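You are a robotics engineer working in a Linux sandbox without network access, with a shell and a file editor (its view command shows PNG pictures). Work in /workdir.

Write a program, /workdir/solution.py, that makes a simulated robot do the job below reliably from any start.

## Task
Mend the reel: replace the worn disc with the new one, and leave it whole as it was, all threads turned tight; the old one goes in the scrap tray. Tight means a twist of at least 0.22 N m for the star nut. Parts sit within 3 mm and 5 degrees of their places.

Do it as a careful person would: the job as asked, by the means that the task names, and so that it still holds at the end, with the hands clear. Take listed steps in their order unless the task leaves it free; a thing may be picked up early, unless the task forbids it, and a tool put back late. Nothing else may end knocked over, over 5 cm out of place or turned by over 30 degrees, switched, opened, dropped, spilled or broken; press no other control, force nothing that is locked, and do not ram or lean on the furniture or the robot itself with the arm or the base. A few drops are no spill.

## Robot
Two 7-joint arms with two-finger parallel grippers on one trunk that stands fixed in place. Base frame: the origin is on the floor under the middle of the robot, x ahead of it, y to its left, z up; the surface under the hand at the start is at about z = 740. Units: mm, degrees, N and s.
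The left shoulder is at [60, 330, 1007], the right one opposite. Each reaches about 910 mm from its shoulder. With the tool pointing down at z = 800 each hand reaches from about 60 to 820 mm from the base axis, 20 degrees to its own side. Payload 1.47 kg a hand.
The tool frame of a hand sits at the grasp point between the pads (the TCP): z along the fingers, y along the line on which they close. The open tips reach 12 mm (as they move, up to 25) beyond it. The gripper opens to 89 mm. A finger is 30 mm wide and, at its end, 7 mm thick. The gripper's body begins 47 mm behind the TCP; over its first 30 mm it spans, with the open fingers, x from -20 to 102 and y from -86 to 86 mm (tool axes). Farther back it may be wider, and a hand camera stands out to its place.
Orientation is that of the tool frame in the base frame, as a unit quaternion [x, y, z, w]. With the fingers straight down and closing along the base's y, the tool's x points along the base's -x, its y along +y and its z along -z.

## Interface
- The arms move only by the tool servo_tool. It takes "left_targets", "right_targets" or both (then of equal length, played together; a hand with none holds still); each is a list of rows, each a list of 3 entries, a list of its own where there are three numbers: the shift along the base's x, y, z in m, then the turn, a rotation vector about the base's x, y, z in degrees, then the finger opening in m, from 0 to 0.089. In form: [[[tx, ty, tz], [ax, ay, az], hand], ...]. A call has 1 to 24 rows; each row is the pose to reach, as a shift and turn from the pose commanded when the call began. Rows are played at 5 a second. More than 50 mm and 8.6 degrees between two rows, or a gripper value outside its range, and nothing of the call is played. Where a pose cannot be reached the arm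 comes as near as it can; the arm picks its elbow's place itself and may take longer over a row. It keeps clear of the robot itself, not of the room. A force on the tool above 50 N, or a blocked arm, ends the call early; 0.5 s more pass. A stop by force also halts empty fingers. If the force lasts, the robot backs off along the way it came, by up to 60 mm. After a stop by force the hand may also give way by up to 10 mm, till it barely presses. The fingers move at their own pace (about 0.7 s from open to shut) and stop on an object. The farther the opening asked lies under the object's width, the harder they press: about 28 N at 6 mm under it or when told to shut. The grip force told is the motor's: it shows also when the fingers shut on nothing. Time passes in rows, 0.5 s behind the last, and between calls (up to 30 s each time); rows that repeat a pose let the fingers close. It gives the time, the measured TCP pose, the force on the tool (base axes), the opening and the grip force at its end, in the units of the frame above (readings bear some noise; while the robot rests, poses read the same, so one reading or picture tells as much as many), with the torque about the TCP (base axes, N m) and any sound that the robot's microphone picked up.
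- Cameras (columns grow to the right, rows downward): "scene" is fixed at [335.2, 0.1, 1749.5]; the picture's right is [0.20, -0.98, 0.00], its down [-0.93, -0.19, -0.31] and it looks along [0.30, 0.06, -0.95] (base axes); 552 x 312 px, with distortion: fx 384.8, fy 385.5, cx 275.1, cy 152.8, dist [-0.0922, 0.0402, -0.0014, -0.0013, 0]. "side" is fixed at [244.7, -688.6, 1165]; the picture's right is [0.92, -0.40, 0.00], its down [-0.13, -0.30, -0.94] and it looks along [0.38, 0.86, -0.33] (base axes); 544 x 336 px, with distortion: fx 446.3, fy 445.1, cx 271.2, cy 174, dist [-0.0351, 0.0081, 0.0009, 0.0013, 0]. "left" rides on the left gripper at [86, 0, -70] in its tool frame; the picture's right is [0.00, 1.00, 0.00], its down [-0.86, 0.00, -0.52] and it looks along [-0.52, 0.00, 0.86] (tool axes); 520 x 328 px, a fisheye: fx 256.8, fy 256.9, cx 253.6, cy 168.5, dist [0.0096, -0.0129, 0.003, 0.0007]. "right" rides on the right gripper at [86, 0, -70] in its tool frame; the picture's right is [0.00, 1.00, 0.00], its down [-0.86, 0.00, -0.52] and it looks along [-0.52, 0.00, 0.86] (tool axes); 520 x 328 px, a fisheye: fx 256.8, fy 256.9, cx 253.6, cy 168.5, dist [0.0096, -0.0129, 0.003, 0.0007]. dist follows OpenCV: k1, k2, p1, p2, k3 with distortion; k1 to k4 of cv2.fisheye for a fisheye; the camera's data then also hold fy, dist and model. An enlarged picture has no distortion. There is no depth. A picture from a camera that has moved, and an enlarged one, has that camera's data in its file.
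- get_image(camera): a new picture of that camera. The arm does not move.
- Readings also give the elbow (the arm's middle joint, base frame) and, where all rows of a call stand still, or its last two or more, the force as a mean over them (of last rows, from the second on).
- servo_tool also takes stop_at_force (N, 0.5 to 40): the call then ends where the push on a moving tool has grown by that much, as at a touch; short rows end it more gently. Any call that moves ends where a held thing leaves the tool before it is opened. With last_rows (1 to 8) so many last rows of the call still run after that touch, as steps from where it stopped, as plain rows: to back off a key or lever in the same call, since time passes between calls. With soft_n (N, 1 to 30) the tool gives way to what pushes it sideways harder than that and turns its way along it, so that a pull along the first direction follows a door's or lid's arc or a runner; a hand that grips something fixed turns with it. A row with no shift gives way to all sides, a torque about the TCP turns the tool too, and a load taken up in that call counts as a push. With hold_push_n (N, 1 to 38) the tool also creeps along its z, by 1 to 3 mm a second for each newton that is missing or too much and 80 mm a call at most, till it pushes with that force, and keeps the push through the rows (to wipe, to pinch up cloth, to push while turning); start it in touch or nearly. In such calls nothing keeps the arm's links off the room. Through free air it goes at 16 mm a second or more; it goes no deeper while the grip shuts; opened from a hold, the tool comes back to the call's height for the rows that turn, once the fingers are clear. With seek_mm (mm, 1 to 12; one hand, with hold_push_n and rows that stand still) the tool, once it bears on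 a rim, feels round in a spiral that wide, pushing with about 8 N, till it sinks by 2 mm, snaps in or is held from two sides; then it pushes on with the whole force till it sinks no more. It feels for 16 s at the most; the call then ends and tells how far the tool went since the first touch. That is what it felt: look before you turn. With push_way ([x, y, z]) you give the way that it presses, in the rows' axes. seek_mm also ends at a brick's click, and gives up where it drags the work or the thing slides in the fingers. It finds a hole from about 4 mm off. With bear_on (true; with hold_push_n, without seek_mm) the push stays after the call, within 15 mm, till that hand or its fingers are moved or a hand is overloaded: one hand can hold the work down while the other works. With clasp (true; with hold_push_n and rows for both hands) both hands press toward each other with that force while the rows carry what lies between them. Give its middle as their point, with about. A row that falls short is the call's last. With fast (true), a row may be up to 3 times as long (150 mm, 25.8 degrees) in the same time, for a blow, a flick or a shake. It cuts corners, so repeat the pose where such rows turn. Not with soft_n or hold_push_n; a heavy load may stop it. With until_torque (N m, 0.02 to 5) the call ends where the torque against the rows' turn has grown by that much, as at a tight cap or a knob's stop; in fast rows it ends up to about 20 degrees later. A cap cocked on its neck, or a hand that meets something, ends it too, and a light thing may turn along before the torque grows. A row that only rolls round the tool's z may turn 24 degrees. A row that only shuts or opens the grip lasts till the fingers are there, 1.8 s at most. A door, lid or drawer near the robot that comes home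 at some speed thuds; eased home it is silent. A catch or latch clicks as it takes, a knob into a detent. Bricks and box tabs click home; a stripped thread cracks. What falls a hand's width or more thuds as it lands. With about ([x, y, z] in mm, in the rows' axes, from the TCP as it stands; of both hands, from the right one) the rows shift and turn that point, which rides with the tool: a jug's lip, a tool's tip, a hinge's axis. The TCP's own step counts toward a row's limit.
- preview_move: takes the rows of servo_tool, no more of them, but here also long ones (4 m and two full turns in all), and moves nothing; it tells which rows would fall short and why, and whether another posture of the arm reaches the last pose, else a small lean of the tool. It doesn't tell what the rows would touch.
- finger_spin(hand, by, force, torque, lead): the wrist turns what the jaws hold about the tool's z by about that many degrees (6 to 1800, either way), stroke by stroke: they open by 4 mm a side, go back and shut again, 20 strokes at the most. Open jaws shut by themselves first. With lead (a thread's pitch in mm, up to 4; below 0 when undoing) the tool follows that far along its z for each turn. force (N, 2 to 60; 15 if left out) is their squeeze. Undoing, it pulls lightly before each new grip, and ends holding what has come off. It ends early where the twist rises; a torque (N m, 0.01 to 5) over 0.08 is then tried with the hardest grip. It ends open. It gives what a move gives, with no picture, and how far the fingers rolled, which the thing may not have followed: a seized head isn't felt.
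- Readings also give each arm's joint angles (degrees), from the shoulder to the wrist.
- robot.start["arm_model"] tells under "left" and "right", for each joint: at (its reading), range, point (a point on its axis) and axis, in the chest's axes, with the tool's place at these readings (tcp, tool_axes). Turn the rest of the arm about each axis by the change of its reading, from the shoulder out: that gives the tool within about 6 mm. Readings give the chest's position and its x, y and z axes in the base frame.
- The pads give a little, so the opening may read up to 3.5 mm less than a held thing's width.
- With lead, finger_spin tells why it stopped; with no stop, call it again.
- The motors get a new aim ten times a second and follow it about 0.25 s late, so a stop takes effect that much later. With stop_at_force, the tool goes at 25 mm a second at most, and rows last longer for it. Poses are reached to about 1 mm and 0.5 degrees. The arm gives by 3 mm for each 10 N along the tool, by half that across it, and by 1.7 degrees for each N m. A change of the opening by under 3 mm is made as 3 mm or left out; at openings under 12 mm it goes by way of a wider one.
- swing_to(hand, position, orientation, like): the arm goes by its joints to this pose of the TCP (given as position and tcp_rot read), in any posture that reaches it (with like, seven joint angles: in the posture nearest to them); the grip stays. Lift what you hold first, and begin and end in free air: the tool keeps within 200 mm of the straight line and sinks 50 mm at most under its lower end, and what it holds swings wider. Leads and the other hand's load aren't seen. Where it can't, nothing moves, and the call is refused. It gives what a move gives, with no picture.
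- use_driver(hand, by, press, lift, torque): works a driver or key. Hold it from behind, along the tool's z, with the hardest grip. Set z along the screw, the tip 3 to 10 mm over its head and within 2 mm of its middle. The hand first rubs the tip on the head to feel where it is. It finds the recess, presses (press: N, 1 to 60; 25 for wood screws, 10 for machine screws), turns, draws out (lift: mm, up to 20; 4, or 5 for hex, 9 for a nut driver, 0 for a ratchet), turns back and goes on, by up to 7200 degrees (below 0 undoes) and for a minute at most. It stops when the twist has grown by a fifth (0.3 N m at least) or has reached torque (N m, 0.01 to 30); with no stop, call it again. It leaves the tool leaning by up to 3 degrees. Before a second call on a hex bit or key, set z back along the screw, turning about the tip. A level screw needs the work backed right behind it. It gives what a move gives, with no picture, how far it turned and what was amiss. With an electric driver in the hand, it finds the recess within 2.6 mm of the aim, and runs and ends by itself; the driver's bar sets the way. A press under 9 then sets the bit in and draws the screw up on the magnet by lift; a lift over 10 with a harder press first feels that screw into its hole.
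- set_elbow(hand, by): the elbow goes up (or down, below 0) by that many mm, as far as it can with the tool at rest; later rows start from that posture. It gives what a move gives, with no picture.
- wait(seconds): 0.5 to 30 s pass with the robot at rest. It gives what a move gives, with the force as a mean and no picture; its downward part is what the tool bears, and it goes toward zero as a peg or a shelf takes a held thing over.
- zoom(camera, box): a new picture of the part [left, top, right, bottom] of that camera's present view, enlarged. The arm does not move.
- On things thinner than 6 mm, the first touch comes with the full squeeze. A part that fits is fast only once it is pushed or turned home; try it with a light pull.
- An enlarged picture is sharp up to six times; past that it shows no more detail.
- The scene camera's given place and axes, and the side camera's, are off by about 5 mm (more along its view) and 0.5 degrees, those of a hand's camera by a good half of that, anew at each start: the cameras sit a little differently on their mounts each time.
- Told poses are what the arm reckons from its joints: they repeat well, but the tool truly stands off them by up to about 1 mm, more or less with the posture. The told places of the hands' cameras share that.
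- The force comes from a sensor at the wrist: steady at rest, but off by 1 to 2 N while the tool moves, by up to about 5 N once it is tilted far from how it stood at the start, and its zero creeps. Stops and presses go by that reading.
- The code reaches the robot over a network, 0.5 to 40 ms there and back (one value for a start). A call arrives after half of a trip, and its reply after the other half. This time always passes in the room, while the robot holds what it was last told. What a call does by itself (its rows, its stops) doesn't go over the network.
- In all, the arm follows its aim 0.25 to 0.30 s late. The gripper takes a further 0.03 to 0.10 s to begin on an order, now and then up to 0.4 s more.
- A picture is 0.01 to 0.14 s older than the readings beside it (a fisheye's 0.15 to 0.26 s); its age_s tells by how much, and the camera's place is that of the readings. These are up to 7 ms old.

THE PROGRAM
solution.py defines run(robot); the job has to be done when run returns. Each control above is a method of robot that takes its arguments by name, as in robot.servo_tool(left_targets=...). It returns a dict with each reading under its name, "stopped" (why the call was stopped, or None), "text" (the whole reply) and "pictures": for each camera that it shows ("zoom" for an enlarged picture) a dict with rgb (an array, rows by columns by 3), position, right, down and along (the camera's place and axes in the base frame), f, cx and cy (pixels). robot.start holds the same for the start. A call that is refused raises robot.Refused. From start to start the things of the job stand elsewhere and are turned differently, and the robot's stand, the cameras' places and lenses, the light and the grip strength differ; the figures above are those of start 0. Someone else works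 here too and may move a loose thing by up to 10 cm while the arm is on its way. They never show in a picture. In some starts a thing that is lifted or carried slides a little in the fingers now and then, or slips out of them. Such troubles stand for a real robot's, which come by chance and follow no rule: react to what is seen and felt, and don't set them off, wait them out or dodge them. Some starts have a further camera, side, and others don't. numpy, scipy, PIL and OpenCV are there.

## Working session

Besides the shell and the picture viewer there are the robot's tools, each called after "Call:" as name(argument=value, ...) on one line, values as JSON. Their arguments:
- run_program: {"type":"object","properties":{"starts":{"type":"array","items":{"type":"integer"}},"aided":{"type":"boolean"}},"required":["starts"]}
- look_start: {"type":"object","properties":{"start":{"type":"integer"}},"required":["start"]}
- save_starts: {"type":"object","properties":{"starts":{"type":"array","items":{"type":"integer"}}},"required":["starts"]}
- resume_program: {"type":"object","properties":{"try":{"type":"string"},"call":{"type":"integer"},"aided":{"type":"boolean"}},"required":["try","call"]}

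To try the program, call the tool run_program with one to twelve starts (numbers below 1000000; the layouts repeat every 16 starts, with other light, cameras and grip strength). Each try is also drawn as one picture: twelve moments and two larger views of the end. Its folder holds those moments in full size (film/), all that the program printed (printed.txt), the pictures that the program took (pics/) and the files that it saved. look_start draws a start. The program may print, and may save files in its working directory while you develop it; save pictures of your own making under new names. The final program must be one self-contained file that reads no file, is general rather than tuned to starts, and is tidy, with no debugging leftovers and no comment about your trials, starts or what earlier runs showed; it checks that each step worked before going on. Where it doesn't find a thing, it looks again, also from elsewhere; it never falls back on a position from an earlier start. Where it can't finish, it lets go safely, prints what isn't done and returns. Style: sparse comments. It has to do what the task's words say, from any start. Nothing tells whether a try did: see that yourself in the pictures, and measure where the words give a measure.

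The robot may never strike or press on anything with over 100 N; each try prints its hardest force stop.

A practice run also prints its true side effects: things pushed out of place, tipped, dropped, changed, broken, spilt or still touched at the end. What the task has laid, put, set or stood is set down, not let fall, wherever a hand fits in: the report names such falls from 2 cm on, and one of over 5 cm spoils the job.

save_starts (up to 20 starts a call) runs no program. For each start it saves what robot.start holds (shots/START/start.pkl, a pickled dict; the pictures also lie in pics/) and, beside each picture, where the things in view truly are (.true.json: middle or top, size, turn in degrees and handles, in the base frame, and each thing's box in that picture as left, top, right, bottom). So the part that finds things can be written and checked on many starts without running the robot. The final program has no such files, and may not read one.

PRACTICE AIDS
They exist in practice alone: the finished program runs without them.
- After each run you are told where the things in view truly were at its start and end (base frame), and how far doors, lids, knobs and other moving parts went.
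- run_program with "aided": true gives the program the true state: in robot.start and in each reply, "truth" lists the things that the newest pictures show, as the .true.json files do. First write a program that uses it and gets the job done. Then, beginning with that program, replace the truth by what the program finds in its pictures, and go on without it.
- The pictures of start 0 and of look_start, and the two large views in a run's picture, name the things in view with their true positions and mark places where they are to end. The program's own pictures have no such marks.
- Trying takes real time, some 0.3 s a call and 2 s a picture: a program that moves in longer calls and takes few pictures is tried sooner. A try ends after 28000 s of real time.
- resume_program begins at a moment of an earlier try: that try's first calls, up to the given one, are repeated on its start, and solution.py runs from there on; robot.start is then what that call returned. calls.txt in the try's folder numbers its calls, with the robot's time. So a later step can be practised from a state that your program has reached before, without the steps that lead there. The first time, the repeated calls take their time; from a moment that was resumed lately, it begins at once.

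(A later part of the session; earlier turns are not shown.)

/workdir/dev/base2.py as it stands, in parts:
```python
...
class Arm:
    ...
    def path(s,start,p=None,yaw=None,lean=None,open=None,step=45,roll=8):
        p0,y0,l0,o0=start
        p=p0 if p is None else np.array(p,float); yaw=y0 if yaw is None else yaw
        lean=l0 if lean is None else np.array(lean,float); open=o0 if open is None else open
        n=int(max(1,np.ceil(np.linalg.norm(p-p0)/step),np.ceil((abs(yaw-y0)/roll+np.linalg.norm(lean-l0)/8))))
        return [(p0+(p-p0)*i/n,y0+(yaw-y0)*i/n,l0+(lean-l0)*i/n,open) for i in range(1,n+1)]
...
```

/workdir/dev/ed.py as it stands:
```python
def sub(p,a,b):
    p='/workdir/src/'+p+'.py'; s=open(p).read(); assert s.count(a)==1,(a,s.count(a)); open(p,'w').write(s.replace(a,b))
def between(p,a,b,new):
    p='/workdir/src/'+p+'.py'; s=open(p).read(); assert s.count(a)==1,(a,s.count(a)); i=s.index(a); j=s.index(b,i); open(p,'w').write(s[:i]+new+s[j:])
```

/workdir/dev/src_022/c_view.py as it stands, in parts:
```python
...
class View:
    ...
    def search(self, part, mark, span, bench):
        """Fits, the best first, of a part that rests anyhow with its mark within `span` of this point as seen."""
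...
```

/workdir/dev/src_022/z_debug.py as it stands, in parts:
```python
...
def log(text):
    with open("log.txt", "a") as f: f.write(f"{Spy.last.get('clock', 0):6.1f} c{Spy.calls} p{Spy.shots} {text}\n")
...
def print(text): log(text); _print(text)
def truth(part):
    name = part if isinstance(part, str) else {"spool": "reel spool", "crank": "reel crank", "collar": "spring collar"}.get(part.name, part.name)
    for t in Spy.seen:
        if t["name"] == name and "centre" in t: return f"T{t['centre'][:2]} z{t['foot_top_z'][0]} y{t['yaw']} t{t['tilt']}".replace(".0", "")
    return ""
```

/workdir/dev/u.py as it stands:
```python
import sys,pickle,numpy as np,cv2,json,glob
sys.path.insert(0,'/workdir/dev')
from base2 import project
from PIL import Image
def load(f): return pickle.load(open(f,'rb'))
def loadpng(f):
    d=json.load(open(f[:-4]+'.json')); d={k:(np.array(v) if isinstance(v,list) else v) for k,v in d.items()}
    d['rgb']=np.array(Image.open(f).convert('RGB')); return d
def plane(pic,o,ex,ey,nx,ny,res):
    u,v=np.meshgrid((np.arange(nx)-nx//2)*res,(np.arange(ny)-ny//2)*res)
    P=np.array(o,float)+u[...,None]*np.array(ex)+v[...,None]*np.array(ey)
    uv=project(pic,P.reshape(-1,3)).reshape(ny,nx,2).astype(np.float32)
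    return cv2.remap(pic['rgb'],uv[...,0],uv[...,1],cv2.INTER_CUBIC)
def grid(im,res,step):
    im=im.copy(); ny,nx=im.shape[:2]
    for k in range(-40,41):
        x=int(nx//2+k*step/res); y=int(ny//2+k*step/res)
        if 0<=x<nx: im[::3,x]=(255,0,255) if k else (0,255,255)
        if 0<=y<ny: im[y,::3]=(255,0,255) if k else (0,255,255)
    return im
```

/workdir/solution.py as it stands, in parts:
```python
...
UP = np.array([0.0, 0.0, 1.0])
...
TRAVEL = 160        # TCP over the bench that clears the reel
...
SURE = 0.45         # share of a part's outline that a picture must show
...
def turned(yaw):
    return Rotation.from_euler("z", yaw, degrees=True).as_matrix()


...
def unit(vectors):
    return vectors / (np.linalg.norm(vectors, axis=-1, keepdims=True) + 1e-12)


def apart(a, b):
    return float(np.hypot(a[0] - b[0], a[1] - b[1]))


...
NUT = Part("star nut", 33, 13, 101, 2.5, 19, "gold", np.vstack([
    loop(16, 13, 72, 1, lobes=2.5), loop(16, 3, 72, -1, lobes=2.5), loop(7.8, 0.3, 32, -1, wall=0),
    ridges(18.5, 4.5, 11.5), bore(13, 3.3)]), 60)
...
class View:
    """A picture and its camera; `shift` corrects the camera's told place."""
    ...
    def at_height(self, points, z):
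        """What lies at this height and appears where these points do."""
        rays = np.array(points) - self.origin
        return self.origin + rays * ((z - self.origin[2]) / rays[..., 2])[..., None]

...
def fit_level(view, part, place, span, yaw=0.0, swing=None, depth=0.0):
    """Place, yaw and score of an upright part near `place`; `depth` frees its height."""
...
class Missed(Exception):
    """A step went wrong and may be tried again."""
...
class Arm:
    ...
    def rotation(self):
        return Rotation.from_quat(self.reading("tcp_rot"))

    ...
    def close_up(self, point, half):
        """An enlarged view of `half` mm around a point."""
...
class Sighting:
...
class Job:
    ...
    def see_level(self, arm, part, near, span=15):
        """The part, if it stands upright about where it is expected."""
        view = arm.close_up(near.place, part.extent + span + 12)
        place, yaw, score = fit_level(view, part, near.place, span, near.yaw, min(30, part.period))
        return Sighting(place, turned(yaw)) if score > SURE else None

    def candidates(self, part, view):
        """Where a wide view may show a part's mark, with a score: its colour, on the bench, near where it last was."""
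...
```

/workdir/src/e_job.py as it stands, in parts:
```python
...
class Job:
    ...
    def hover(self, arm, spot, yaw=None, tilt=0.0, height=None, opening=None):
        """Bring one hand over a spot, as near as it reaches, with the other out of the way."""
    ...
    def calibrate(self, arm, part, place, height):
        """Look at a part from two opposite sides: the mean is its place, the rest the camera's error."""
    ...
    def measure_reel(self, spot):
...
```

View /tmp/m203.png

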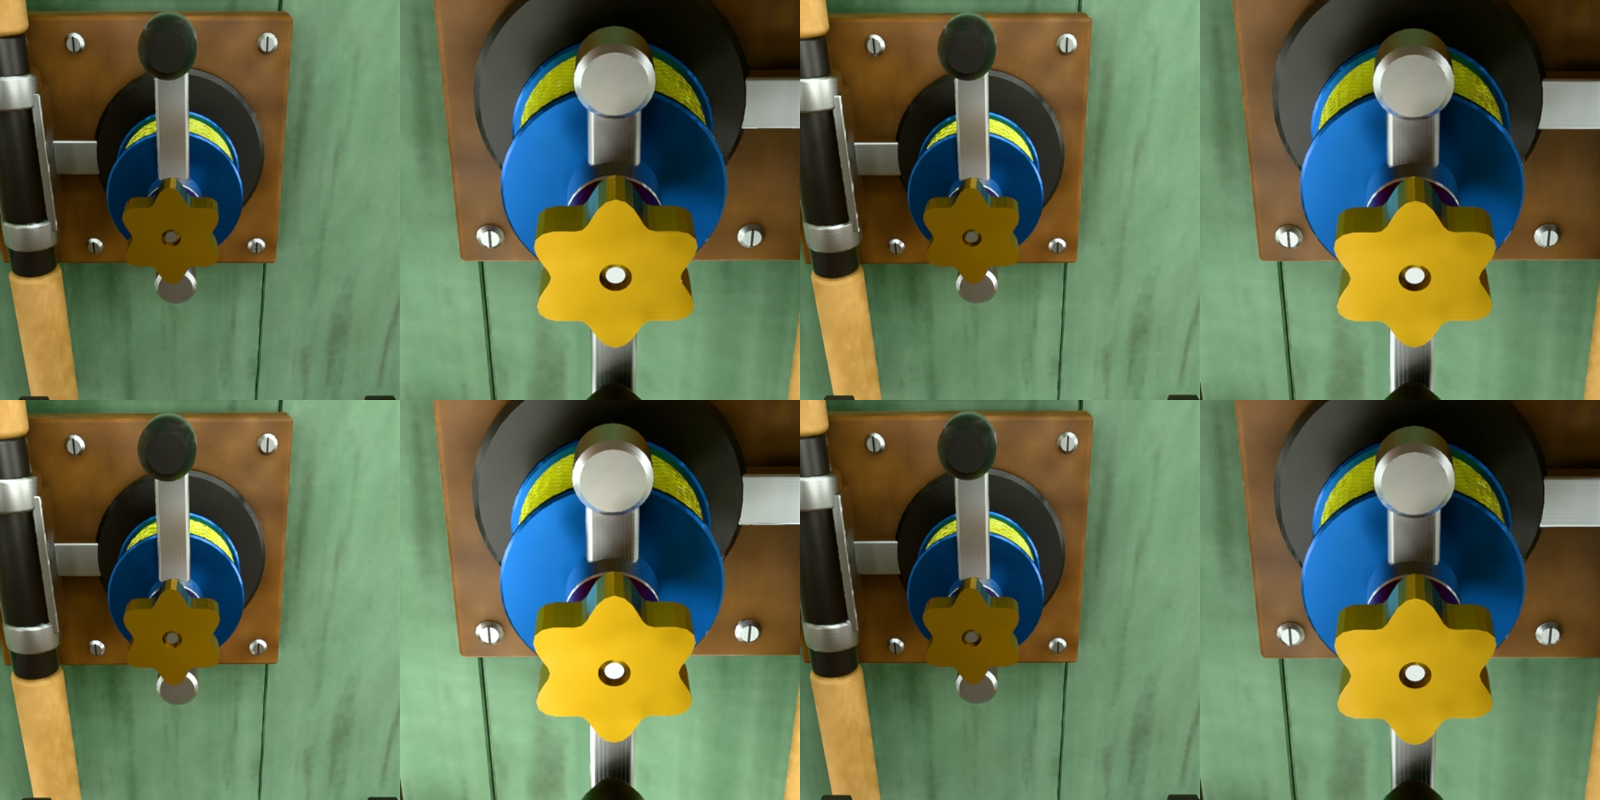

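```bash
cd /workdir && cat > dev/t20.py <<'E'
import sys, time; sys.path.insert(0,'/workdir'); sys.path.insert(0,'/workdir/dev')
import numpy as np, json
import solution as S
from u import loadpng
for f in ['006','009','054','057']:
    pic=loadpng(f'runs/029_start203/pics/{f}_zoom.png')
    v=S.View(pic)
    h,w=pic['rgb'].shape[:2]
    ray=v.axes[2]+v.axes[0]*(w/2-pic['cx'])/pic['f']+v.axes[1]*(h/2-pic['cy'])/pic['f']
    mid=v.at_height(v.origin+ray,854.)
    print(f, 'cam',v.origin.round(1),'centre at z854',mid.round(1), pic['rgb'].shape)
    for span,depth in ((9,10),(16,10),(33,10),(33,0),(33,20)):
        t=time.time()
        p,yaw,s=S.fit_level(v,S.NUT,mid-13*S.UP,span,depth=depth)
        print('  ',span,depth,p.round(1),round(yaw,1),round(s,2), 'at true height', v.at_height(p+13*S.UP,854.).round(1), round(time.time()-t,1))
E
python3 dev/t20.py
```

```text
006 cam [ 678.2   68.7 1040.8] centre at z854 [678.8 144.6 854. ] (520, 520, 3)
   9 10 [688.  151.2 852.2] 30.1 0.34 at true height [688.7 156.5 854. ] 0.3
   16 10 [689.2 161.2 834.8] 30.1 0.65 at true height [688.8 158.2 854. ] 0.4
   33 10 [689.2 161.2 834.8] 30.1 0.65 at true height [688.8 158.2 854. ] 1.5
   33 0 [689.  158.5 841. ] -30.4 0.41 at true height [689.  158.5 854. ] 0.3
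   33 20 [689.2 161.2 834.8] 30.1 0.65 at true height [688.8 158.2 854. ] 2.7
009 cam [ 689.1  248.2 1000.9] centre at z854 [688.2 162.5 854. ] (520, 520, 3)
   9 10 [680.5 154.5 810.2] -24.5 0.24 at true height [682.  170.7 854. ] 0.4
   16 10 [691.1 141.5 836.5] 30.1 0.87 at true height [691.1 144.7 854. ] 0.4
   33 10 [691.1 141.5 836.5] 30.1 0.86 at true height [691.1 144.7 854. ] 1.7
   33 0 [691.2 144.4 841. ] 30.1 0.57 at true height [691.2 144.4 854. ] 0.3
   33 20 [691.1 141.5 836.5] 30.1 0.86 at true height [691.1 144.7 854. ] 3.0
054 cam [ 677.7   69.  1041.1] centre at z854 [679.1 144.2 854. ] (520, 520, 3)
   9 10 [674.2 134.4 839.8] -8.9 0.22 at true height [674.2 134.  854. ] 0.2
   16 10 [689.1 161.2 834.8] -29.5 0.65 at true height [688.7 158.2 854. ] 0.3
   33 10 [689.1 161.2 834.8] -29.5 0.65 at true height [688.7 158.2 854. ] 1.5
   33 0 [689.  157.8 841. ] 30.1 0.41 at true height [689.  157.8 854. ] 0.3
   33 20 [689.1 161.2 834.8] -29.5 0.65 at true height [688.7 158.2 854. ] 2.6
057 cam [688.3 248.5 999.8] centre at z854 [687.8 162.6 854. ] (520, 520, 3)
   9 10 [680.2 156.8 812.5] 33.1 0.26 at true height [681.5 171.8 854. ] 0.4
   16 10 [690.6 142.1 836. ] 30.4 0.87 at true height [690.5 145.6 854. ] 0.5
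   33 10 [690.6 141.6 835.2] 30.4 0.86 at true height [690.5 145.6 854. ] 1.7
   33 0 [690.6 145.2 841. ] 30.4 0.52 at true height [690.6 145.2 854. ] 0.4
   33 20 [690.6 141.6 835.2] 30.4 0.86 at true height [690.5 145.6 854. ] 3.0
```

```bash
cd /workdir && cat src/z_debug.py | head -60; grep -n "DBG" src/*.py | head -60; grep -h -i "lens\|calib" runs/0[12]*_start*/log.txt | head -20
```

```text
np.set_printoptions(precision=1, suppress=True, linewidth=200)
class Spy:
    last = {}; seen = []; shots = 0; calls = 0
    def __init__(self, robot): self._r = robot; Spy.last = robot.start
    def __getattr__(self, name):
        f = getattr(self._r, name)
        if name in ("start", "Refused"): return f
        def call(**kw):
            r = f(**kw); Spy.calls += 1
            if "clock" in r: Spy.last = r
            if name in ("zoom", "get_image"): Spy.seen = r.get("truth") or []; Spy.shots += 1
            for line in r["text"].splitlines():
                if "sound" in line.lower() or "thud" in line or "crack" in line or "click" in line: log("    SOUND " + line[:160])
            return r
        return call
def log(text):
    with open("log.txt", "a") as f: f.write(f"{Spy.last.get('clock', 0):6.1f} c{Spy.calls} p{Spy.shots} {text}\n")
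_print = print
def print(text): log(text); _print(text)
def truth(part):
    name = part if isinstance(part, str) else {"spool": "reel spool", "crank": "reel crank", "collar": "spring collar"}.get(part.name, part.name)
    for t in Spy.seen:
        if t["name"] == name and "centre" in t: return f"T{t['centre'][:2]} z{t['foot_top_z'][0]} y{t['yaw']} t{t['tilt']}".replace(".0", "")
    return ""
src/d_arm.py:159:        if stopped and "as much as" not in stopped: log(f"    stop {self.position} F {self.reading('ft_force')} {stopped.split(':', 1)[-1][:60]}")  #DBG
src/d_arm.py:160:        if short or "out of reach" in self.reply["text"]: log(f"    short {measured - goal} {self.reading('joint angles')} {[l[-90:] for l in self.reply['text'].splitlines() if 'reach' in l]}")  #DBG
src/d_arm.py:171:            log(f"    LOST {part.name} {self.position} w {self.width}")  #DBG
src/d_arm.py:179:        log(f"    swing {self.side} {self.joints} {self.position}")  #DBG
src/d_arm.py:183:        log(f"       -> {self.joints} {self.position}")  #DBG
src/d_arm.py:187:        log(f"    elbow {self.reading('elbow')} {self.joints} {self.position}")  #DBG
src/d_arm.py:189:        log(f"       -> {self.reading('elbow')} {self.joints} {self.position}")  #DBG
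src/d_arm.py:199:        if part is not NUT or abs(self.width - 33) > 1: log(f"  grip {part.name} {self.position} w {self.width} f {self.reading('finger_force')} F {self.reading('ft_force')}")  #DBG
src/d_arm.py:226:        log(f"  held {self.part.name} {expected} x {x:.1f} z {z:.1f} tilt {tilt:.1f} yaw {seen_yaw - yaw:.1f} score {score:.2f} {truth(self.part)}")  #DBG
src/e_job.py:70:                import traceback; log(traceback.format_exc())  #DBG
src/e_job.py:142:            log(f"      hover {arm.side} {arm.pose} j {arm.joints}")  #DBG
src/e_job.py:228:        if best and least > 1: log(f"  plan cost {least:.1f} ({best.cost:.1f}) {best.arm.side} yaw {best.yaw:.0f} tilt {best.tilt:.0f} span {best.span} tcp {best.tcp}")  #DBG
src/e_job.py:312:                        log(f"  new disc {self.last[NEW_DISC].place}")  #DBG
src/e_job.py:330:            log(f"  calibrate {found} score {score:.2f}")  #DBG
src/e_job.py:341:        log(f"  lens error {arm.side} {arm.lens_error} place {place}")  #DBG
src/e_job.py:349:        log(f"  reel {spot} -> {found} score {score:.2f}")  #DBG
src/e_job.py:360:        log(f"  bench {self.bench:.2f} crank {self.crank_yaw:.1f} score {score:.2f} tray {self.tray}")  #DBG
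src/e_job.py:383:        log(f"  mounted? {part.name} +{height:.1f} yaw {yaw:.1f} score {score:.2f} {truth(part)}")  #DBG
src/e_job.py:390:        log(f"  level? {part.name} {near.place} -> {place} yaw {yaw:.1f} score {score:.2f} {truth(part)}")  #DBG
src/e_job.py:414:        log(f"  all round {part.name} {place} bore {100 * turn[:, 2]} yaw {heading(turn[:, 0]):.0f} score {score:.2f} {truth(part)}")  #DBG
src/e_job.py:433:            log(f"  anyhow? {part.name} {mark} -> {place} bore {100 * turn[:, 2]} score {score:.2f} {truth(part)}")  #DBG
src/e_job.py:474:            self.robot.get_image(camera="scene"); log(f"GIVE UP {part.name} {truth(part)}")  #DBG
src/e_job.py:539:        log(f"  drag {part.name} at {press.tcp} by {shift} -> {press.arm.position}")  #DBG
src/e_job.py:551:        log(f"  set down {part.name} at {place} yaw {yaw:.0f} tilt {tilt:.0f} level {arm.level:.0f} gap {arm.position[2] - tcp[2]:.1f}")  #DBG
src/e_job.py:617:            before = arm.position  #DBG
src/e_job.py:619:            log(f"  seek {before} -> {arm.position}")  #DBG
src/e_job.py:620:        log(f"  home {arm.part.name} {arm.position} over goal {arm.position[2] - goal:.1f}")  #DBG
src/e_job.py:666:            if not free: log(f"  screw rise {underside - seat:.1f} F {arm.reading('ft_force')} w {arm.width}")  #DBG
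src/e_job.py:682:                log(f"  tight {(np.array(twists) * 100).astype(int)} w {width} {arm.width}")  #DBG
src/e_job.py:686:        log(f"  not tight {(np.array(twists) * 100).astype(int)} w {width} {arm.width}")  #DBG
src/e_job.py:722:            log(f"  tray {self.tray} {truth('scrap tray')}")  #DBG
src/e_job.py:768:        log(f"  proud {proud:.2f}")  #DBG
src/e_job.py:784:    robot = Spy(robot)  #DBG
src/e_job.py:788:        log(f"DONE {steps[0][0]}")  #DBG
  14.1 c7 p2   calibrate [588.6  52.4 838. ] yaw -30.1 score 0.87
  19.8 c9 p3   calibrate [590.3  49.1 837.2] yaw 30.4 score 0.80
  19.8 c9 p3   lens error left [-1.6  0.8 -3.4] place [589.5  50.5 841. ]
  14.6 c7 p2   calibrate [590.3 151.5 844.2] yaw 30.1 score 0.87
  20.2 c9 p3   calibrate [590.9 149.1 844. ] yaw 30.1 score 0.81
  20.2 c9 p3   lens error left [-1.2  0.3  3.1] place [590.6 150.2 841. ]
  15.2 c7 p2   calibrate [637.8 203.  838.5] yaw 30.1 score 0.88
  20.9 c9 p3   calibrate [641.2 199.  838. ] yaw 30.1 score 0.78
  20.9 c9 p3   lens error left [-2.   1.7 -2.7] place [639.5 200.9 841. ]
  13.9 c7 p2   calibrate [640.3 153.2 839.8] yaw -30.1 score 0.85
  19.5 c9 p3   calibrate [639.  148.9 839. ] yaw 30.1 score 0.73
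  19.5 c9 p3   lens error left [-2.1 -0.7 -1.6] place [639.7 150.8 841. ]
  14.6 c7 p2   calibrate [590.4 150.1 842.2] yaw -30.1 score 0.85
  20.3 c9 p3   calibrate [591.1 151.1 842.2] yaw 30.1 score 0.79
  20.3 c9 p3   lens error left [0.5 0.4 1.3] place [590.8 150.6 841. ]
  14.5 c7 p2   calibrate [587.1  51.5 837.8] yaw 30.1 score 0.88
  20.1 c9 p3   calibrate [590.2  48.8 836.8] yaw 30.4 score 0.79
  20.1 c9 p3   lens error left [-1.4  1.5 -3.7] place [588.6  49.9 841. ]
 241.6 c144 p21   calibrate [ 438.5 -109.8  742.1] yaw 0.0 score 0.86
 247.1 c146 p22   calibrate [ 439.2 -104.8  746.8] yaw 0.0 score 0.87
```

```bash
cd /workdir && cat dev/build.py dev/ed.py; ls shots | tr '\n' ' '; ls runs | sed 's/_start.*//' | uniq -c | tr '\n' ' '
```

```text
import sys
final='final' in sys.argv
s=''.join(open(f'/workdir/src/{f}.py').read() for f in ('a_head','b_parts','c_view','d_arm','e_job'))
if final: s=''.join(l for l in s.splitlines(True) if not l.rstrip().endswith('#DBG'))
else: s+=open('/workdir/src/z_debug.py').read()
open('/workdir/solution.py','w').write(s); compile(s,'solution.py','exec'); print(len(s.splitlines()),'lines')
def sub(p,a,b):
    p='/workdir/src/'+p+'.py'; s=open(p).read(); assert s.count(a)==1,(a,s.count(a)); open(p,'w').write(s.replace(a,b))
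def between(p,a,b,new):
    p='/workdir/src/'+p+'.py'; s=open(p).read(); assert s.count(a)==1,(a,s.count(a)); i=s.index(a); j=s.index(b,i); open(p,'w').write(s[:i]+new+s[j:])
0 1 10 11 12 13 14 15 16 17 18 19 2 20 21 22 23 24 25 26 27 28 29 3 30 31 32 33 34 35 4 5 6 7 8 9       1 002       1 003       1 004       2 005       3 006       1 007       1 008       3 009       1 010       3 011       1 012      12 013       2 014      12 015      12 017       1 018      12 019       2 020      12 021      12 022       1 023       4 024       1 025       1 026       1 027      12 028      12 029 
```

```bash
cd /workdir && python3 - <<'E'
import glob,re,numpy as np
seen={}
for f in sorted(glob.glob('runs/*_start*/log.txt')):
    st=int(re.search(r'start(\d+)',f).group(1))
    for m in re.finditer(r'lens error (\w+) \[([^\]]*)\] place',open(f).read()):
        seen[(st,m.group(1))]=np.array(m.group(2).split(),float)
a=np.array(list(seen.values()))
print(len(a),'mean',a.mean(0).round(1),'sd',a.std(0).round(1),'max',abs(a).max(0))
for k,v in sorted(seen.items(), key=lambda kv:-np.abs(kv[1]).max())[:12]: print(k,v)
b=[]
for f in sorted(glob.glob('runs/*_start*/log.txt')):
    for m in re.finditer(r'bench ([\d.]+) crank',open(f).read()): b.append(float(m.group(1)))
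print(len(b),min(b),max(b))
r=[]
for f in sorted(glob.glob('runs/*_start*/log.txt')):
    for m in re.finditer(r'reel \[([^\]]*)\] -> \[([^\]]*)\] score ([\d.]+)',open(f).read()):
        s,p=np.array(m.group(1).split(),float),np.array(m.group(2).split(),float)
        r.append([*(p[:2]-s),p[2],float(m.group(3))])
r=np.array(r); print(len(r), r.mean(0).round(2), r.std(0).round(2), r.min(0), r.max(0))
E
sed -n 292,365p src/e_job.py
```

```text
55 mean [-0.1  0.1 -0.4] sd [2.6 1.8 3.1] max [ 6.8  6.5 11.1]
(107, 'right') [  4.5   0.1 -11.1]
(63, 'left') [ 1.3  1.  -7.1]
(69, 'left') [-6.8  1.6  3.4]
(51, 'right') [-2.8  6.5  1.3]
(38, 'left') [ 3.  -1.8 -6. ]
(33, 'right') [-2.5 -0.4  5.6]
(50, 'left') [ 3.5  0.3 -4.8]
(39, 'left') [ 4.6 -3.  -3.8]
(48, 'left') [-2.8 -4.4  4.6]
(60, 'left') [ 2.7  2.5 -4.6]
(52, 'left') [-3.4  1.2  4.5]
(72, 'left') [ 4.4  1.  -3.2]
43 737.54 741.14
43 [1.3690e+01 6.1500e+00 8.3915e+02 6.9000e-01] [6.72 5.29 2.93 0.03] [-2.800e+00 -8.500e+00  8.318e+02  6.000e-01] [2.930e+01 1.790e+01 8.448e+02 7.500e-01]
            self.hover(arm, spot, 60 * arm.sign, height=270)
            yield arm, arm.view()

    def survey(self):
        first = [arm.view(arm.lens) for arm in self.arms]
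        for views in itertools.chain([first], ([view] for _, view in self.outlooks())):
            reels = []
            for view in views:
                chart = Chart(view, self.bench + 5)
                self.bare, self.paper = self.bare | chart.bare, self.paper | chart.masks["paper"]
                reels += Chart(view, self.bench + 68).reels()
                self.see_tray(view)
            card = Chart.grown(Chart.share(self.paper & ~self.bare, 10) > 0.6, 30, -30) & ~self.bare
            self.card_gap = Chart.signed_distance(Chart.grown(card, -25, 25))
            for spot, _ in sorted(reels, key=lambda reel: -reel[1])[:2]:
                if Chart.at(self.card_gap, spot) > 20 and self.measure_reel(spot):
                    discs = [disc for view in views for disc in self.candidates(NEW_DISC, view)]
                    if discs:
                        mark, _ = max(discs, key=lambda disc: disc[1])
                        self.last[NEW_DISC] = Sighting(mark - NEW_DISC.middle, np.eye(3))
                        log(f"  new disc {self.last[NEW_DISC].place}")  #DBG
                    return True
        raise Hopeless("the reel is not in sight")

    def see_tray(self, view):
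        trays = Chart(view, self.bench + 16).trays()
        if trays:
            self.tray, self.tray_yaw = trays[0]
        return bool(trays)

    def calibrate(self, arm, part, place, height):
        """Look at a part from two opposite sides: the mean is its place, the rest the camera's error."""
        seen = []
        arm.lens_error = np.zeros(3)
        for yaw in (270, 90):
            self.hover(arm, place, yaw * arm.sign, height=height)
            view = arm.close_up(place + part.height * UP, part.extent + 18)
            found, _, score = fit_level(view, part, place, 9, depth=10)
            log(f"  calibrate {found} score {score:.2f}")  #DBG
            if score < SURE:
                raise Missed(f"lost sight of the {part.name}")
            seen.append((found + part.height * UP, view.origin))
        top = (seen[0][0][2] + seen[1][0][2]) / 2
        faces = [origin + (face - origin) * (top - origin[2]) / (face - origin)[2] for face, origin in seen]
        if apart(*faces) > 16:
            raise Missed(f"the {part.name} has moved")
        place = np.array([*np.mean(faces, axis=0)[:2], place[2]])
        arm.lens_error = arm.rotation.inv().apply(place + part.height * UP - faces[1])
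        arm.calibrated = True
        log(f"  lens error {arm.side} {arm.lens_error} place {place}")  #DBG
        return place

    def measure_reel(self, spot):
        arm = self.main = self.nearest(spot)
        place = np.array([*spot, self.bench + NUT.seat])
        self.hover(arm, spot, height=230, opening=60)
        found, _, score = fit_level(arm.close_up(place, 65), NUT, place, 33, depth=10)
        log(f"  reel {spot} -> {found} score {score:.2f}")  #DBG
        if score < SURE:
            return False
        self.axis = self.calibrate(arm, NUT, np.append(found[:2], place[2]), 190)[:2]
        error = self.nut_top() - (self.bench + NUT.seat + NUT.height)
        if abs(error) > 12:
            raise Missed("the top of the reel is not where it was seen")
        self.bench += error
        arm.lens_error += arm.rotation.inv().apply(error * UP)
        self.hover(arm, self.axis, height=190, opening=60)
        _, self.crank_yaw, score = fit_on_axis(arm.close_up(self.seat(CRANK), 85), CRANK, self.seat(CRANK), 0)
        log(f"  bench {self.bench:.2f} crank {self.crank_yaw:.1f} score {score:.2f} tray {self.tray}")  #DBG
        for part in (NUT, COLLAR, CRANK, SPOOL, WORN_DISC):
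            self.last[part] = self.seated(part)
        return True

    def nut_top(self):
```

```bash
cd /workdir && cp solution.py dev/final_029.py && cp -r src dev/src_029 && python3 - <<'E'
import sys; sys.path.insert(0,'dev')
from ed import sub, between
sub('a_head','SURE = 0.45 ','LENS_ERROR = 15     # how far a hand camera may sit from its told place\nSURE = 0.45 ')
sub('d_arm','''        self.lens_error, self.calibrated = np.zeros(3), False
''','''        self.lens_error, self.calibrated = np.zeros(3), False
        self.sides = itertools.cycle((90, 60, 120))     # from which to calibrate, another at each attempt
''')
between('e_job','    def calibrate(','    def measure_reel(','''    def calibrate(self, arm, part, near, height):
        """Look at a part from two opposite sides: the mean is its place, the rest the camera's error."""
        seen, side = [], next(arm.sides)
        arm.lens_error = np.zeros(3)
        for yaw in (side, side + 180, side):
            self.hover(arm, near, yaw * arm.sign, height=height)
            view = arm.close_up(near + part.height * UP, part.extent + 2 * LENS_ERROR + 5)
            found, _, score = fit_level(view, part, near, 2 * LENS_ERROR, depth=LENS_ERROR)
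            log(f"  calibrate {found} score {score:.2f}")  #DBG
            if score < SURE:
                raise Missed(f"lost sight of the {part.name}")
            seen.append((view, found + part.height * UP))
        top = (seen[1][1][2] + seen[2][1][2]) / 2
        before, opposite, after = (view.at_height(face, top) for view, face in seen)
        if apart(before, after) > 2:
            raise Missed(f"the {part.name} has moved")
        place = np.append((opposite + after)[:2] / 2, near[2])
        arm.lens_error = arm.rotation.inv().apply(place + part.height * UP - after)
        arm.calibrated = True
        log(f"  lens error {arm.side} {arm.lens_error} place {place} again {apart(before, after):.2f} {truth(part)}")  #DBG
        return place

''')
sub('e_job','''        found, _, score = fit_level(arm.close_up(place, 65), NUT, place, 33, depth=10)
''','''        found, _, score = fit_level(arm.close_up(place, 75), NUT, place, 45, depth=LENS_ERROR)
''')
sub('e_job','''        self.axis = self.calibrate(arm, NUT, np.append(found[:2], place[2]), 190)[:2]
''','''        self.axis = self.calibrate(arm, NUT, np.append(found[:2], place[2]), 190)[:2]
''')
E
sed -n '/def see_level/,/def candidates/p' src/e_job.py; cat dev/inject.py; cat dev/rec.sh
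```

```text
    def see_level(self, arm, part, near, span=15):
        """The part, if it stands upright about where it is expected."""
        view = arm.close_up(near.place, part.extent + span + 12)
        place, yaw, score = fit_level(view, part, near.place, span, near.yaw, min(30, part.period))
        log(f"  level? {part.name} {near.place} -> {place} yaw {yaw:.1f} score {score:.2f} {truth(part)}")  #DBG
        return Sighting(place, turned(yaw)) if score > SURE else None

    def candidates(self, part, view):


_run = run
class Butter:
    """Practice only: opens the fingers now and then while a part is carried."""
    def __init__(self, robot):
        self._r = robot; self.left = DROPS; self.width = {"left": 89, "right": 89}; self.z = {"left": 1000, "right": 1000}
        self.rng = np.random.default_rng(int(abs(robot.start["pictures"]["scene"]["position"][0]) * 1000) + SEED)
    def __getattr__(self, name):
        f = getattr(self._r, name)
        if name != "servo_tool": return f
        def call(**kw):
            side = "left" if "left_targets" in kw else "right"; rows = kw[side + "_targets"]
            held = [a.part for a in Butter.job.arms if a.side == side][0]
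            far = np.linalg.norm(rows[-1][0]) > 0.04
            if held and len(kw) == 1 and far and self.left and self.rng.random() < CHANCES.get(held.name, 0.1):
                self.left -= 1; k = int(self.rng.integers(0, max(1, len(rows) - 1)))
                log(f"INJECT {held.name} row {k} of {len(rows)}")
                f(**{side + "_targets": [[a, b, w + 0.022 * (i >= k)] for i, (a, b, w) in enumerate(rows[:k + 2])]})
                r = dict(f(**{side + "_targets": [[[0, 0, 0], [0, 0, 0], rows[0][2]]] * 2}))
                r["stopped"] = "stopped: injected"
                return r
            return f(**kw)
        return call
_init = Job.__init__
def _init2(self, robot): _init(self, robot); Butter.job = self
Job.__init__ = _init2
def run(robot): _run(Butter(robot))
DROPS, SEED = 3, 2
CHANCES = {"crank": 0.2, "star nut": 0.2, "collar": 0.2, "spool": 0.2, "worn disc": 0.1, "new disc": 0.2}
#!/bin/bash
# recoveries: from each LOST to the next DONE
for d in "$@"; do echo "== $d"; awk '/LOST/{on=1} /DONE/{if(on)print; on=0} on' $d/log.txt | grep -v "hover\|swing\|   ->\|  stop \|SOUND\|slipped out\|calibrate\|lens error\|  home \|  seek\|screw rise\|tight\|proud\|  tray " | sed -E 's/ c[0-9]+ p[0-9]+//; s/ +/ /g; s/\[ /[/g' | cut -c1-150; done
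```

```bash
cd /workdir && python3 - <<'E'
import sys; sys.path.insert(0,'dev')
from ed import sub, between
between('e_job','    def see_level(','    def candidates(','''    def see_level(self, arm, part, near, span=15):
        """The part, if it stands upright about where it is expected."""
        view = arm.close_up(near.place, part.extent + span + 12)
        place, yaw, score = fit_level(view, part, near.place, span, near.yaw, min(30, part.period),
                                      depth=0 if arm.calibrated else LENS_ERROR)
        log(f"  level? {part.name} {near.place} -> {place} yaw {yaw:.1f} score {score:.2f} {truth(part)}")  #DBG
        if score < SURE:
            return None
        if not arm.calibrated:
            place = self.calibrate(arm, part, np.append(place[:2], near.place[2]), TRAVEL)
        return Sighting(place, turned(yaw))

''')
E
cat > dev/skew.py <<'E'


_run_skew = run
class Skew:
    """Practice only: tells the hand cameras' places worse than they are told."""
    def __init__(self, robot):
        self._r = robot
        rng = np.random.default_rng(int(abs(robot.start["pictures"]["scene"]["position"][0]) * 1000))
        self.err = {s: (9 * unit(rng.normal(size=3)), 0.7 * unit(rng.normal(size=3))) for s in ("left", "right")}
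        log(f"SKEW {self.err}")
        self.start = dict(robot.start); self.start["pictures"] = dict(robot.start["pictures"])
        for s in self.err: self.start["pictures"][s] = self.skew(self.start["pictures"][s], s)
    def skew(self, pic, side):
        pic = dict(pic); axes = np.array([pic["right"], pic["down"], pic["along"]], float); e, r = self.err[side]
        pic["position"] = np.array(pic["position"]) + e @ axes
        pic["right"], pic["down"], pic["along"] = Rotation.from_rotvec(r @ axes, degrees=True).apply(axes)
        return pic
    def __getattr__(self, name):
        f = getattr(self._r, name)
        if name not in ("zoom", "get_image"): return f
        def call(**kw):
            r = dict(f(**kw))
            if kw["camera"] in self.err: r["pictures"] = {k: self.skew(p, kw["camera"]) for k, p in r["pictures"].items()}
            return r
        return call
def run(robot): _run_skew(Skew(robot))
E
python3 dev/build.py && cat dev/skew.py >> solution.py && python3 -c "import solution"
```

```text
1574 lines
```

Call:
run_program(starts=[203,80,81,82,83,84,85,86,87,89,90,91], aided=true)

```text
start 203: the program ran to its end; ended at 513 s after 318 calls; force stops 0; side effects: none; picture: runs/030_start203/film.png
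truly, at the start (base frame, mm): new disc middle [770.0, -57.0, 744.0], turned -179.0 degrees; reel spool middle [690.0, 150.0, 802.0], turned -90.0 degrees; reel crank middle [690.0, 136.0, 835.0], turned -90.0 degrees; spring collar middle [690.0, 150.0, 836.0], turned -90.0 degrees; star nut middle [690.0, 150.0, 847.0], turned -90.0 degrees; scrap tray top [612.0, -79.0, 744.0], turned -61.0 degrees; scrap tray middle [612.0, -79.0, 752.0], turned -61.0 degrees
truly, at the end (base frame, mm): new disc middle [690.0, 150.0, 780.0], turned 138.0 degrees; reel spool middle [690.0, 150.0, 802.0], turned -91.0 degrees; reel crank middle [690.0, 137.0, 835.0], turned -90.0 degrees; spring collar middle [690.0, 150.0, 836.0], turned -91.0 degrees; star nut middle [690.0, 150.0, 847.0], turned -70.0 degrees; worn disc middle [613.0, -77.0, 748.0], turned -89.0 degrees; scrap tray top [612.0, -79.0, 744.0], turned -61.0 degrees
The reel is mended.

start 80: the program ran to its end; ended at 492 s after 302 calls; force stops 0; side effects: none; picture: runs/030_start80/film.png
truly, at the start (base frame, mm): new disc middle [604.0, -8.0, 744.0], turned 118.0 degrees; reel spool middle [590.0, 150.0, 802.0], turned -90.0 degrees; reel crank middle [590.0, 136.0, 835.0], turned -90.0 degrees; spring collar middle [590.0, 150.0, 836.0], turned -90.0 degrees; star nut middle [590.0, 150.0, 847.0], turned -90.0 degrees; worn disc middle [590.0, 150.0, 780.0], turned -90.0 degrees; scrap tray top [658.0, -153.0, 744.0], turned -81.0 degrees; scrap tray middle [658.0, -153.0, 752.0], turned -81.0 degrees
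truly, at the end (base frame, mm): new disc middle [590.0, 150.0, 780.0], turned 146.0 degrees; reel spool middle [590.0, 150.0, 802.0], turned -60.0 degrees; reel crank middle [590.0, 137.0, 835.0], turned -90.0 degrees; spring collar middle [590.0, 150.0, 836.0], turned -93.0 degrees; star nut middle [590.0, 150.0, 847.0], turned 170.0 degrees; worn disc middle [662.0, -165.0, 748.0], turned -87.0 degrees; scrap tray top [658.0, -153.0, 744.0], turned -81.0 degrees
The reel is mended.

start 81: the program ran to its end; ended at 548 s after 322 calls; force stops 0; side effects: none; picture: runs/030_start81/film.png
truly, at the start (base frame, mm): new disc middle [509.0, -244.0, 744.0], turned 130.0 degrees; reel spool middle [590.0, 50.0, 802.0], turned -90.0 degrees; reel crank middle [590.0, 36.0, 835.0], turned -90.0 degrees; spring collar middle [590.0, 50.0, 836.0], turned -90.0 degrees; star nut middle [590.0, 50.0, 847.0], turned -90.0 degrees; scrap tray top [696.0, -198.0, 744.0], turned -88.0 degrees
truly, at the end (base frame, mm): new disc middle [590.0, 50.0, 780.0], turned 90.0 degrees; reel spool middle [590.0, 50.0, 802.0], turned 161.0 degrees; reel crank middle [590.0, 37.0, 835.0], turned -91.0 degrees; spring collar middle [590.0, 51.0, 836.0], turned -92.0 degrees; star nut middle [590.0, 50.0, 847.0], turned 51.0 degrees; worn disc middle [696.0, -199.0, 748.0], turned -50.0 degrees; scrap tray top [696.0, -198.0, 744.0], turned -88.0 degrees
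The reel is mended.

start 82: the program ran to its end; ended at 629 s after 350 calls; force stops 1, the hardest at 64 N; side effects: none; picture: runs/030_start82/film.png
truly, at the start (base frame, mm): new disc middle [646.0, 45.0, 744.0], turned 178.0 degrees; reel spool middle [640.0, 200.0, 802.0], turned -90.0 degrees; reel crank middle [640.0, 186.0, 835.0], turned -90.0 degrees; spring collar middle [640.0, 200.0, 836.0], turned -90.0 degrees; star nut middle [640.0, 200.0, 847.0], turned -90.0 degrees; scrap tray top [653.0, -77.0, 744.0], turned 180.0 degrees; scrap tray middle [653.0, -77.0, 752.0], turned 180.0 degrees
truly, at the end (base frame, mm): new disc middle [640.0, 200.0, 780.0], turned 155.0 degrees; reel spool middle [640.0, 200.0, 802.0], turned -105.0 degrees; reel crank middle [640.0, 187.0, 835.0], turned -91.0 degrees; spring collar middle [640.0, 201.0, 836.0], turned -93.0 degrees; star nut middle [640.0, 200.0, 847.0], turned -126.0 degrees; worn disc middle [654.0, -77.0, 748.0], turned -89.0 degrees; scrap tray top [653.0, -77.0, 744.0], turned 180.0 degrees
Trying again: the star nut slipped out of the fingers
Trying again: the spool slipped out of the fingers
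Trying again: the left arm was stopped in row 1 (left hand): the held thing left the tool; the commanded pose is now the measured one
Trying again: the new disc slipped out of the fingers
Trying again: the crank slipped out of the fingers
The reel is mended.

start 83: the program ran to its end; ended at 492 s after 304 calls; force stops 0; side effects: none; picture: runs/030_start83/film.png
truly, at the start (base frame, mm): new disc middle [545.0, -9.0, 744.0], turned 163.0 degrees; reel spool middle [640.0, 100.0, 802.0], turned -90.0 degrees; reel crank middle [640.0, 86.0, 835.0], turned -90.0 degrees; spring collar middle [640.0, 100.0, 836.0], turned -90.0 degrees; star nut middle [640.0, 100.0, 847.0], turned -90.0 degrees; scrap tray top [664.0, -145.0, 744.0], turned 105.0 degrees; scrap tray middle [664.0, -145.0, 752.0], turned 105.0 degrees
truly, at the end (base frame, mm): new disc middle [640.0, 100.0, 780.0], turned 136.0 degrees; reel spool middle [640.0, 100.0, 802.0], turned -90.0 degrees; reel crank middle [640.0, 87.0, 835.0], turned -90.0 degrees; spring collar middle [640.0, 100.0, 836.0], turned -90.0 degrees; star nut middle [640.0, 100.0, 847.0], turned -132.0 degrees; worn disc middle [662.0, -148.0, 748.0], turned -89.0 degrees; scrap tray top [664.0, -145.0, 744.0], turned 105.0 degrees
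The reel is mended.

start 84: the program ran to its end; ended at 491 s after 302 calls; force stops 0; side effects: none; picture: runs/030_start84/film.png
truly, at the start (base frame, mm): new disc middle [476.0, 60.0, 744.0], turned -57.0 degrees; reel spool middle [640.0, 150.0, 802.0], turned -90.0 degrees; reel crank middle [640.0, 136.0, 835.0], turned -90.0 degrees; spring collar middle [640.0, 150.0, 836.0], turned -90.0 degrees; star nut middle [640.0, 150.0, 847.0], turned -90.0 degrees; worn disc middle [640.0, 150.0, 780.0], turned -90.0 degrees; scrap tray top [516.0, -119.0, 744.0], turned -63.0 degrees; scrap tray middle [516.0, -119.0, 752.0], turned -63.0 degrees
truly, at the end (base frame, mm): new disc middle [640.0, 150.0, 780.0], turned -56.0 degrees; reel spool middle [640.0, 150.0, 802.0], turned -90.0 degrees; reel crank middle [640.0, 137.0, 835.0], turned -90.0 degrees; spring collar middle [640.0, 150.0, 836.0], turned -91.0 degrees; star nut middle [640.0, 150.0, 847.0], turned -65.0 degrees; worn disc middle [529.0, -120.0, 748.0], turned -90.0 degrees; scrap tray top [519.0, -118.0, 744.0], turned -63.0 degrees; scrap tray middle [519.0, -118.0, 752.0], turned -63.0 degrees
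The reel is mended.

start 85: the program ran to its end; ended at 439 s after 276 calls; force stops 0; side effects: none; picture: runs/030_start85/film.png
truly, at the start (base frame, mm): new disc middle [601.0, -11.0, 744.0], turned -84.0 degrees; reel spool middle [590.0, 100.0, 802.0], turned -90.0 degrees; reel crank middle [590.0, 86.0, 835.0], turned -90.0 degrees; spring collar middle [590.0, 100.0, 836.0], turned -90.0 degrees; star nut middle [590.0, 100.0, 847.0], turned -90.0 degrees; scrap tray top [467.0, -69.0, 744.0], turned -105.0 degrees; scrap tray middle [467.0, -69.0, 752.0], turned -105.0 degrees
truly, at the end (base frame, mm): new disc middle [590.0, 100.0, 780.0], turned 164.0 degrees; reel spool middle [590.0, 100.0, 802.0], turned 162.0 degrees; reel crank middle [590.0, 87.0, 835.0], turned -90.0 degrees; spring collar middle [590.0, 101.0, 836.0], turned -90.0 degrees; star nut middle [590.0, 100.0, 847.0], turned 171.0 degrees; worn disc middle [464.0, -70.0, 748.0], turned -90.0 degrees; scrap tray top [467.0, -69.0, 744.0], turned -105.0 degrees
The reel is mended.

start 86: the program ran to its end; ended at 480 s after 302 calls; force stops 0; side effects: none; picture: runs/030_start86/film.png
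truly, at the start (base frame, mm): new disc middle [512.0, -64.0, 744.0], turned -20.0 degrees; reel spool middle [640.0, 100.0, 802.0], turned -90.0 degrees; reel crank middle [640.0, 86.0, 835.0], turned -90.0 degrees; spring collar middle [640.0, 100.0, 836.0], turned -90.0 degrees; star nut middle [640.0, 100.0, 847.0], turned -90.0 degrees; worn disc middle [640.0, 100.0, 780.0], turned -90.0 degrees; scrap tray top [657.0, -142.0, 744.0], turned -68.0 degrees; scrap tray middle [657.0, -142.0, 752.0], turned -68.0 degrees
truly, at the end (base frame, mm): new disc middle [640.0, 100.0, 780.0], turned -14.0 degrees; reel spool middle [640.0, 100.0, 802.0], turned -90.0 degrees; reel crank middle [640.0, 87.0, 835.0], turned -92.0 degrees; spring collar middle [640.0, 100.0, 836.0], turned -90.0 degrees; star nut middle [640.0, 100.0, 847.0], turned -126.0 degrees; worn disc middle [653.0, -136.0, 748.0], turned -91.0 degrees; scrap tray top [657.0, -142.0, 744.0], turned -68.0 degrees
The reel is mended.

start 87: the program ran to its end; ended at 561 s after 336 calls; force stops 0; side effects: none; picture: runs/030_start87/film.png
truly, at the start (base frame, mm): new disc middle [673.0, -109.0, 744.0], turned 85.0 degrees; reel spool middle [640.0, 100.0, 802.0], turned -90.0 degrees; reel crank middle [640.0, 86.0, 835.0], turned -90.0 degrees; spring collar middle [640.0, 100.0, 836.0], turned -90.0 degrees; star nut middle [640.0, 100.0, 847.0], turned -90.0 degrees; worn disc middle [640.0, 100.0, 780.0], turned -90.0 degrees; scrap tray top [559.0, -123.0, 744.0], turned 178.0 degrees; scrap tray middle [559.0, -123.0, 752.0], turned 178.0 degrees
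truly, at the end (base frame, mm): new disc middle [640.0, 100.0, 780.0], turned 54.0 degrees; reel spool middle [640.0, 100.0, 802.0], turned -89.0 degrees; reel crank middle [640.0, 87.0, 835.0], turned -91.0 degrees; spring collar middle [640.0, 101.0, 836.0], turned -89.0 degrees; star nut middle [640.0, 100.0, 847.0], turned -126.0 degrees; worn disc middle [559.0, -124.0, 748.0], turned -90.0 degrees; scrap tray top [559.0, -123.0, 744.0], turned 178.0 degrees
Trying again: the spool slipped out of the fingers
The reel is mended.

start 89: the program ran to its end; ended at 472 s after 300 calls; force stops 0; side effects: none; picture: runs/030_start89/film.png
truly, at the start (base frame, mm): new disc middle [477.0, -2.0, 744.0], turned 33.0 degrees; reel spool middle [590.0, 50.0, 802.0], turned -90.0 degrees; reel crank middle [590.0, 36.0, 835.0], turned -90.0 degrees; spring collar middle [590.0, 50.0, 836.0], turned -90.0 degrees; star nut middle [590.0, 50.0, 847.0], turned -90.0 degrees; worn disc middle [590.0, 50.0, 780.0], turned -90.0 degrees; scrap tray top [574.0, -191.0, 744.0], turned 66.0 degrees; scrap tray middle [574.0, -191.0, 752.0], turned 66.0 degrees
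truly, at the end (base frame, mm): new disc middle [590.0, 50.0, 780.0], turned 34.0 degrees; reel spool middle [590.0, 50.0, 802.0], turned -169.0 degrees; reel crank middle [590.0, 37.0, 835.0], turned -91.0 degrees; spring collar middle [590.0, 51.0, 836.0], turned -89.0 degrees; star nut middle [590.0, 50.0, 847.0], turned 50.0 degrees; worn disc middle [583.0, -189.0, 748.0], turned -90.0 degrees; scrap tray top [574.0, -191.0, 744.0], turned 66.0 degrees; scrap tray middle [574.0, -191.0, 752.0], turned 66.0 degrees
Trying again: the crank has been moved
The reel is mended.

start 90: the program ran to its end; ended at 485 s after 297 calls; force stops 0; side effects: none; picture: runs/030_start90/film.png
truly, at the start (base frame, mm): new disc middle [501.0, -183.0, 744.0], turned -138.0 degrees; reel spool middle [590.0, 100.0, 802.0], turned -90.0 degrees; reel crank middle [590.0, 86.0, 835.0], turned -90.0 degrees; spring collar middle [590.0, 100.0, 836.0], turned -90.0 degrees; star nut middle [590.0, 100.0, 847.0], turned -90.0 degrees; worn disc middle [590.0, 100.0, 780.0], turned -90.0 degrees; scrap tray top [691.0, -177.0, 744.0], turned -56.0 degrees; scrap tray middle [691.0, -177.0, 752.0], turned -56.0 degrees
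truly, at the end (base frame, mm): new disc middle [590.0, 100.0, 780.0], turned -135.0 degrees; reel spool middle [590.0, 100.0, 802.0], turned -90.0 degrees; reel crank middle [590.0, 87.0, 835.0], turned -90.0 degrees; spring collar middle [590.0, 101.0, 836.0], turned -91.0 degrees; star nut middle [590.0, 100.0, 847.0], turned 176.0 degrees; worn disc middle [692.0, -176.0, 748.0], turned -60.0 degrees; scrap tray top [691.0, -177.0, 744.0], turned -56.0 degrees
The reel is mended.

start 91: the program ran to its end; ended at 514 s after 319 calls; force stops 0; side effects: none; picture: runs/030_start91/film.png
truly, at the start (base frame, mm): new disc middle [770.0, -57.0, 744.0], turned -179.0 degrees; reel spool middle [690.0, 150.0, 802.0], turned -90.0 degrees; reel crank middle [690.0, 136.0, 835.0], turned -90.0 degrees; spring collar middle [690.0, 150.0, 836.0], turned -90.0 degrees; star nut middle [690.0, 150.0, 847.0], turned -90.0 degrees; worn disc middle [690.0, 150.0, 780.0], turned -90.0 degrees; scrap tray top [612.0, -79.0, 744.0], turned -61.0 degrees; scrap tray middle [612.0, -79.0, 752.0], turned -61.0 degrees
truly, at the end (base frame, mm): new disc middle [690.0, 150.0, 780.0], turned 154.0 degrees; reel spool middle [690.0, 150.0, 802.0], turned -85.0 degrees; reel crank middle [690.0, 137.0, 835.0], turned -91.0 degrees; spring collar middle [690.0, 151.0, 836.0], turned -91.0 degrees; star nut middle [690.0, 150.0, 847.0], turned -10.0 degrees; worn disc middle [614.0, -78.0, 748.0], turned -81.0 degrees; scrap tray top [612.0, -79.0, 744.0], turned -61.0 degrees
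The reel is mended.
```

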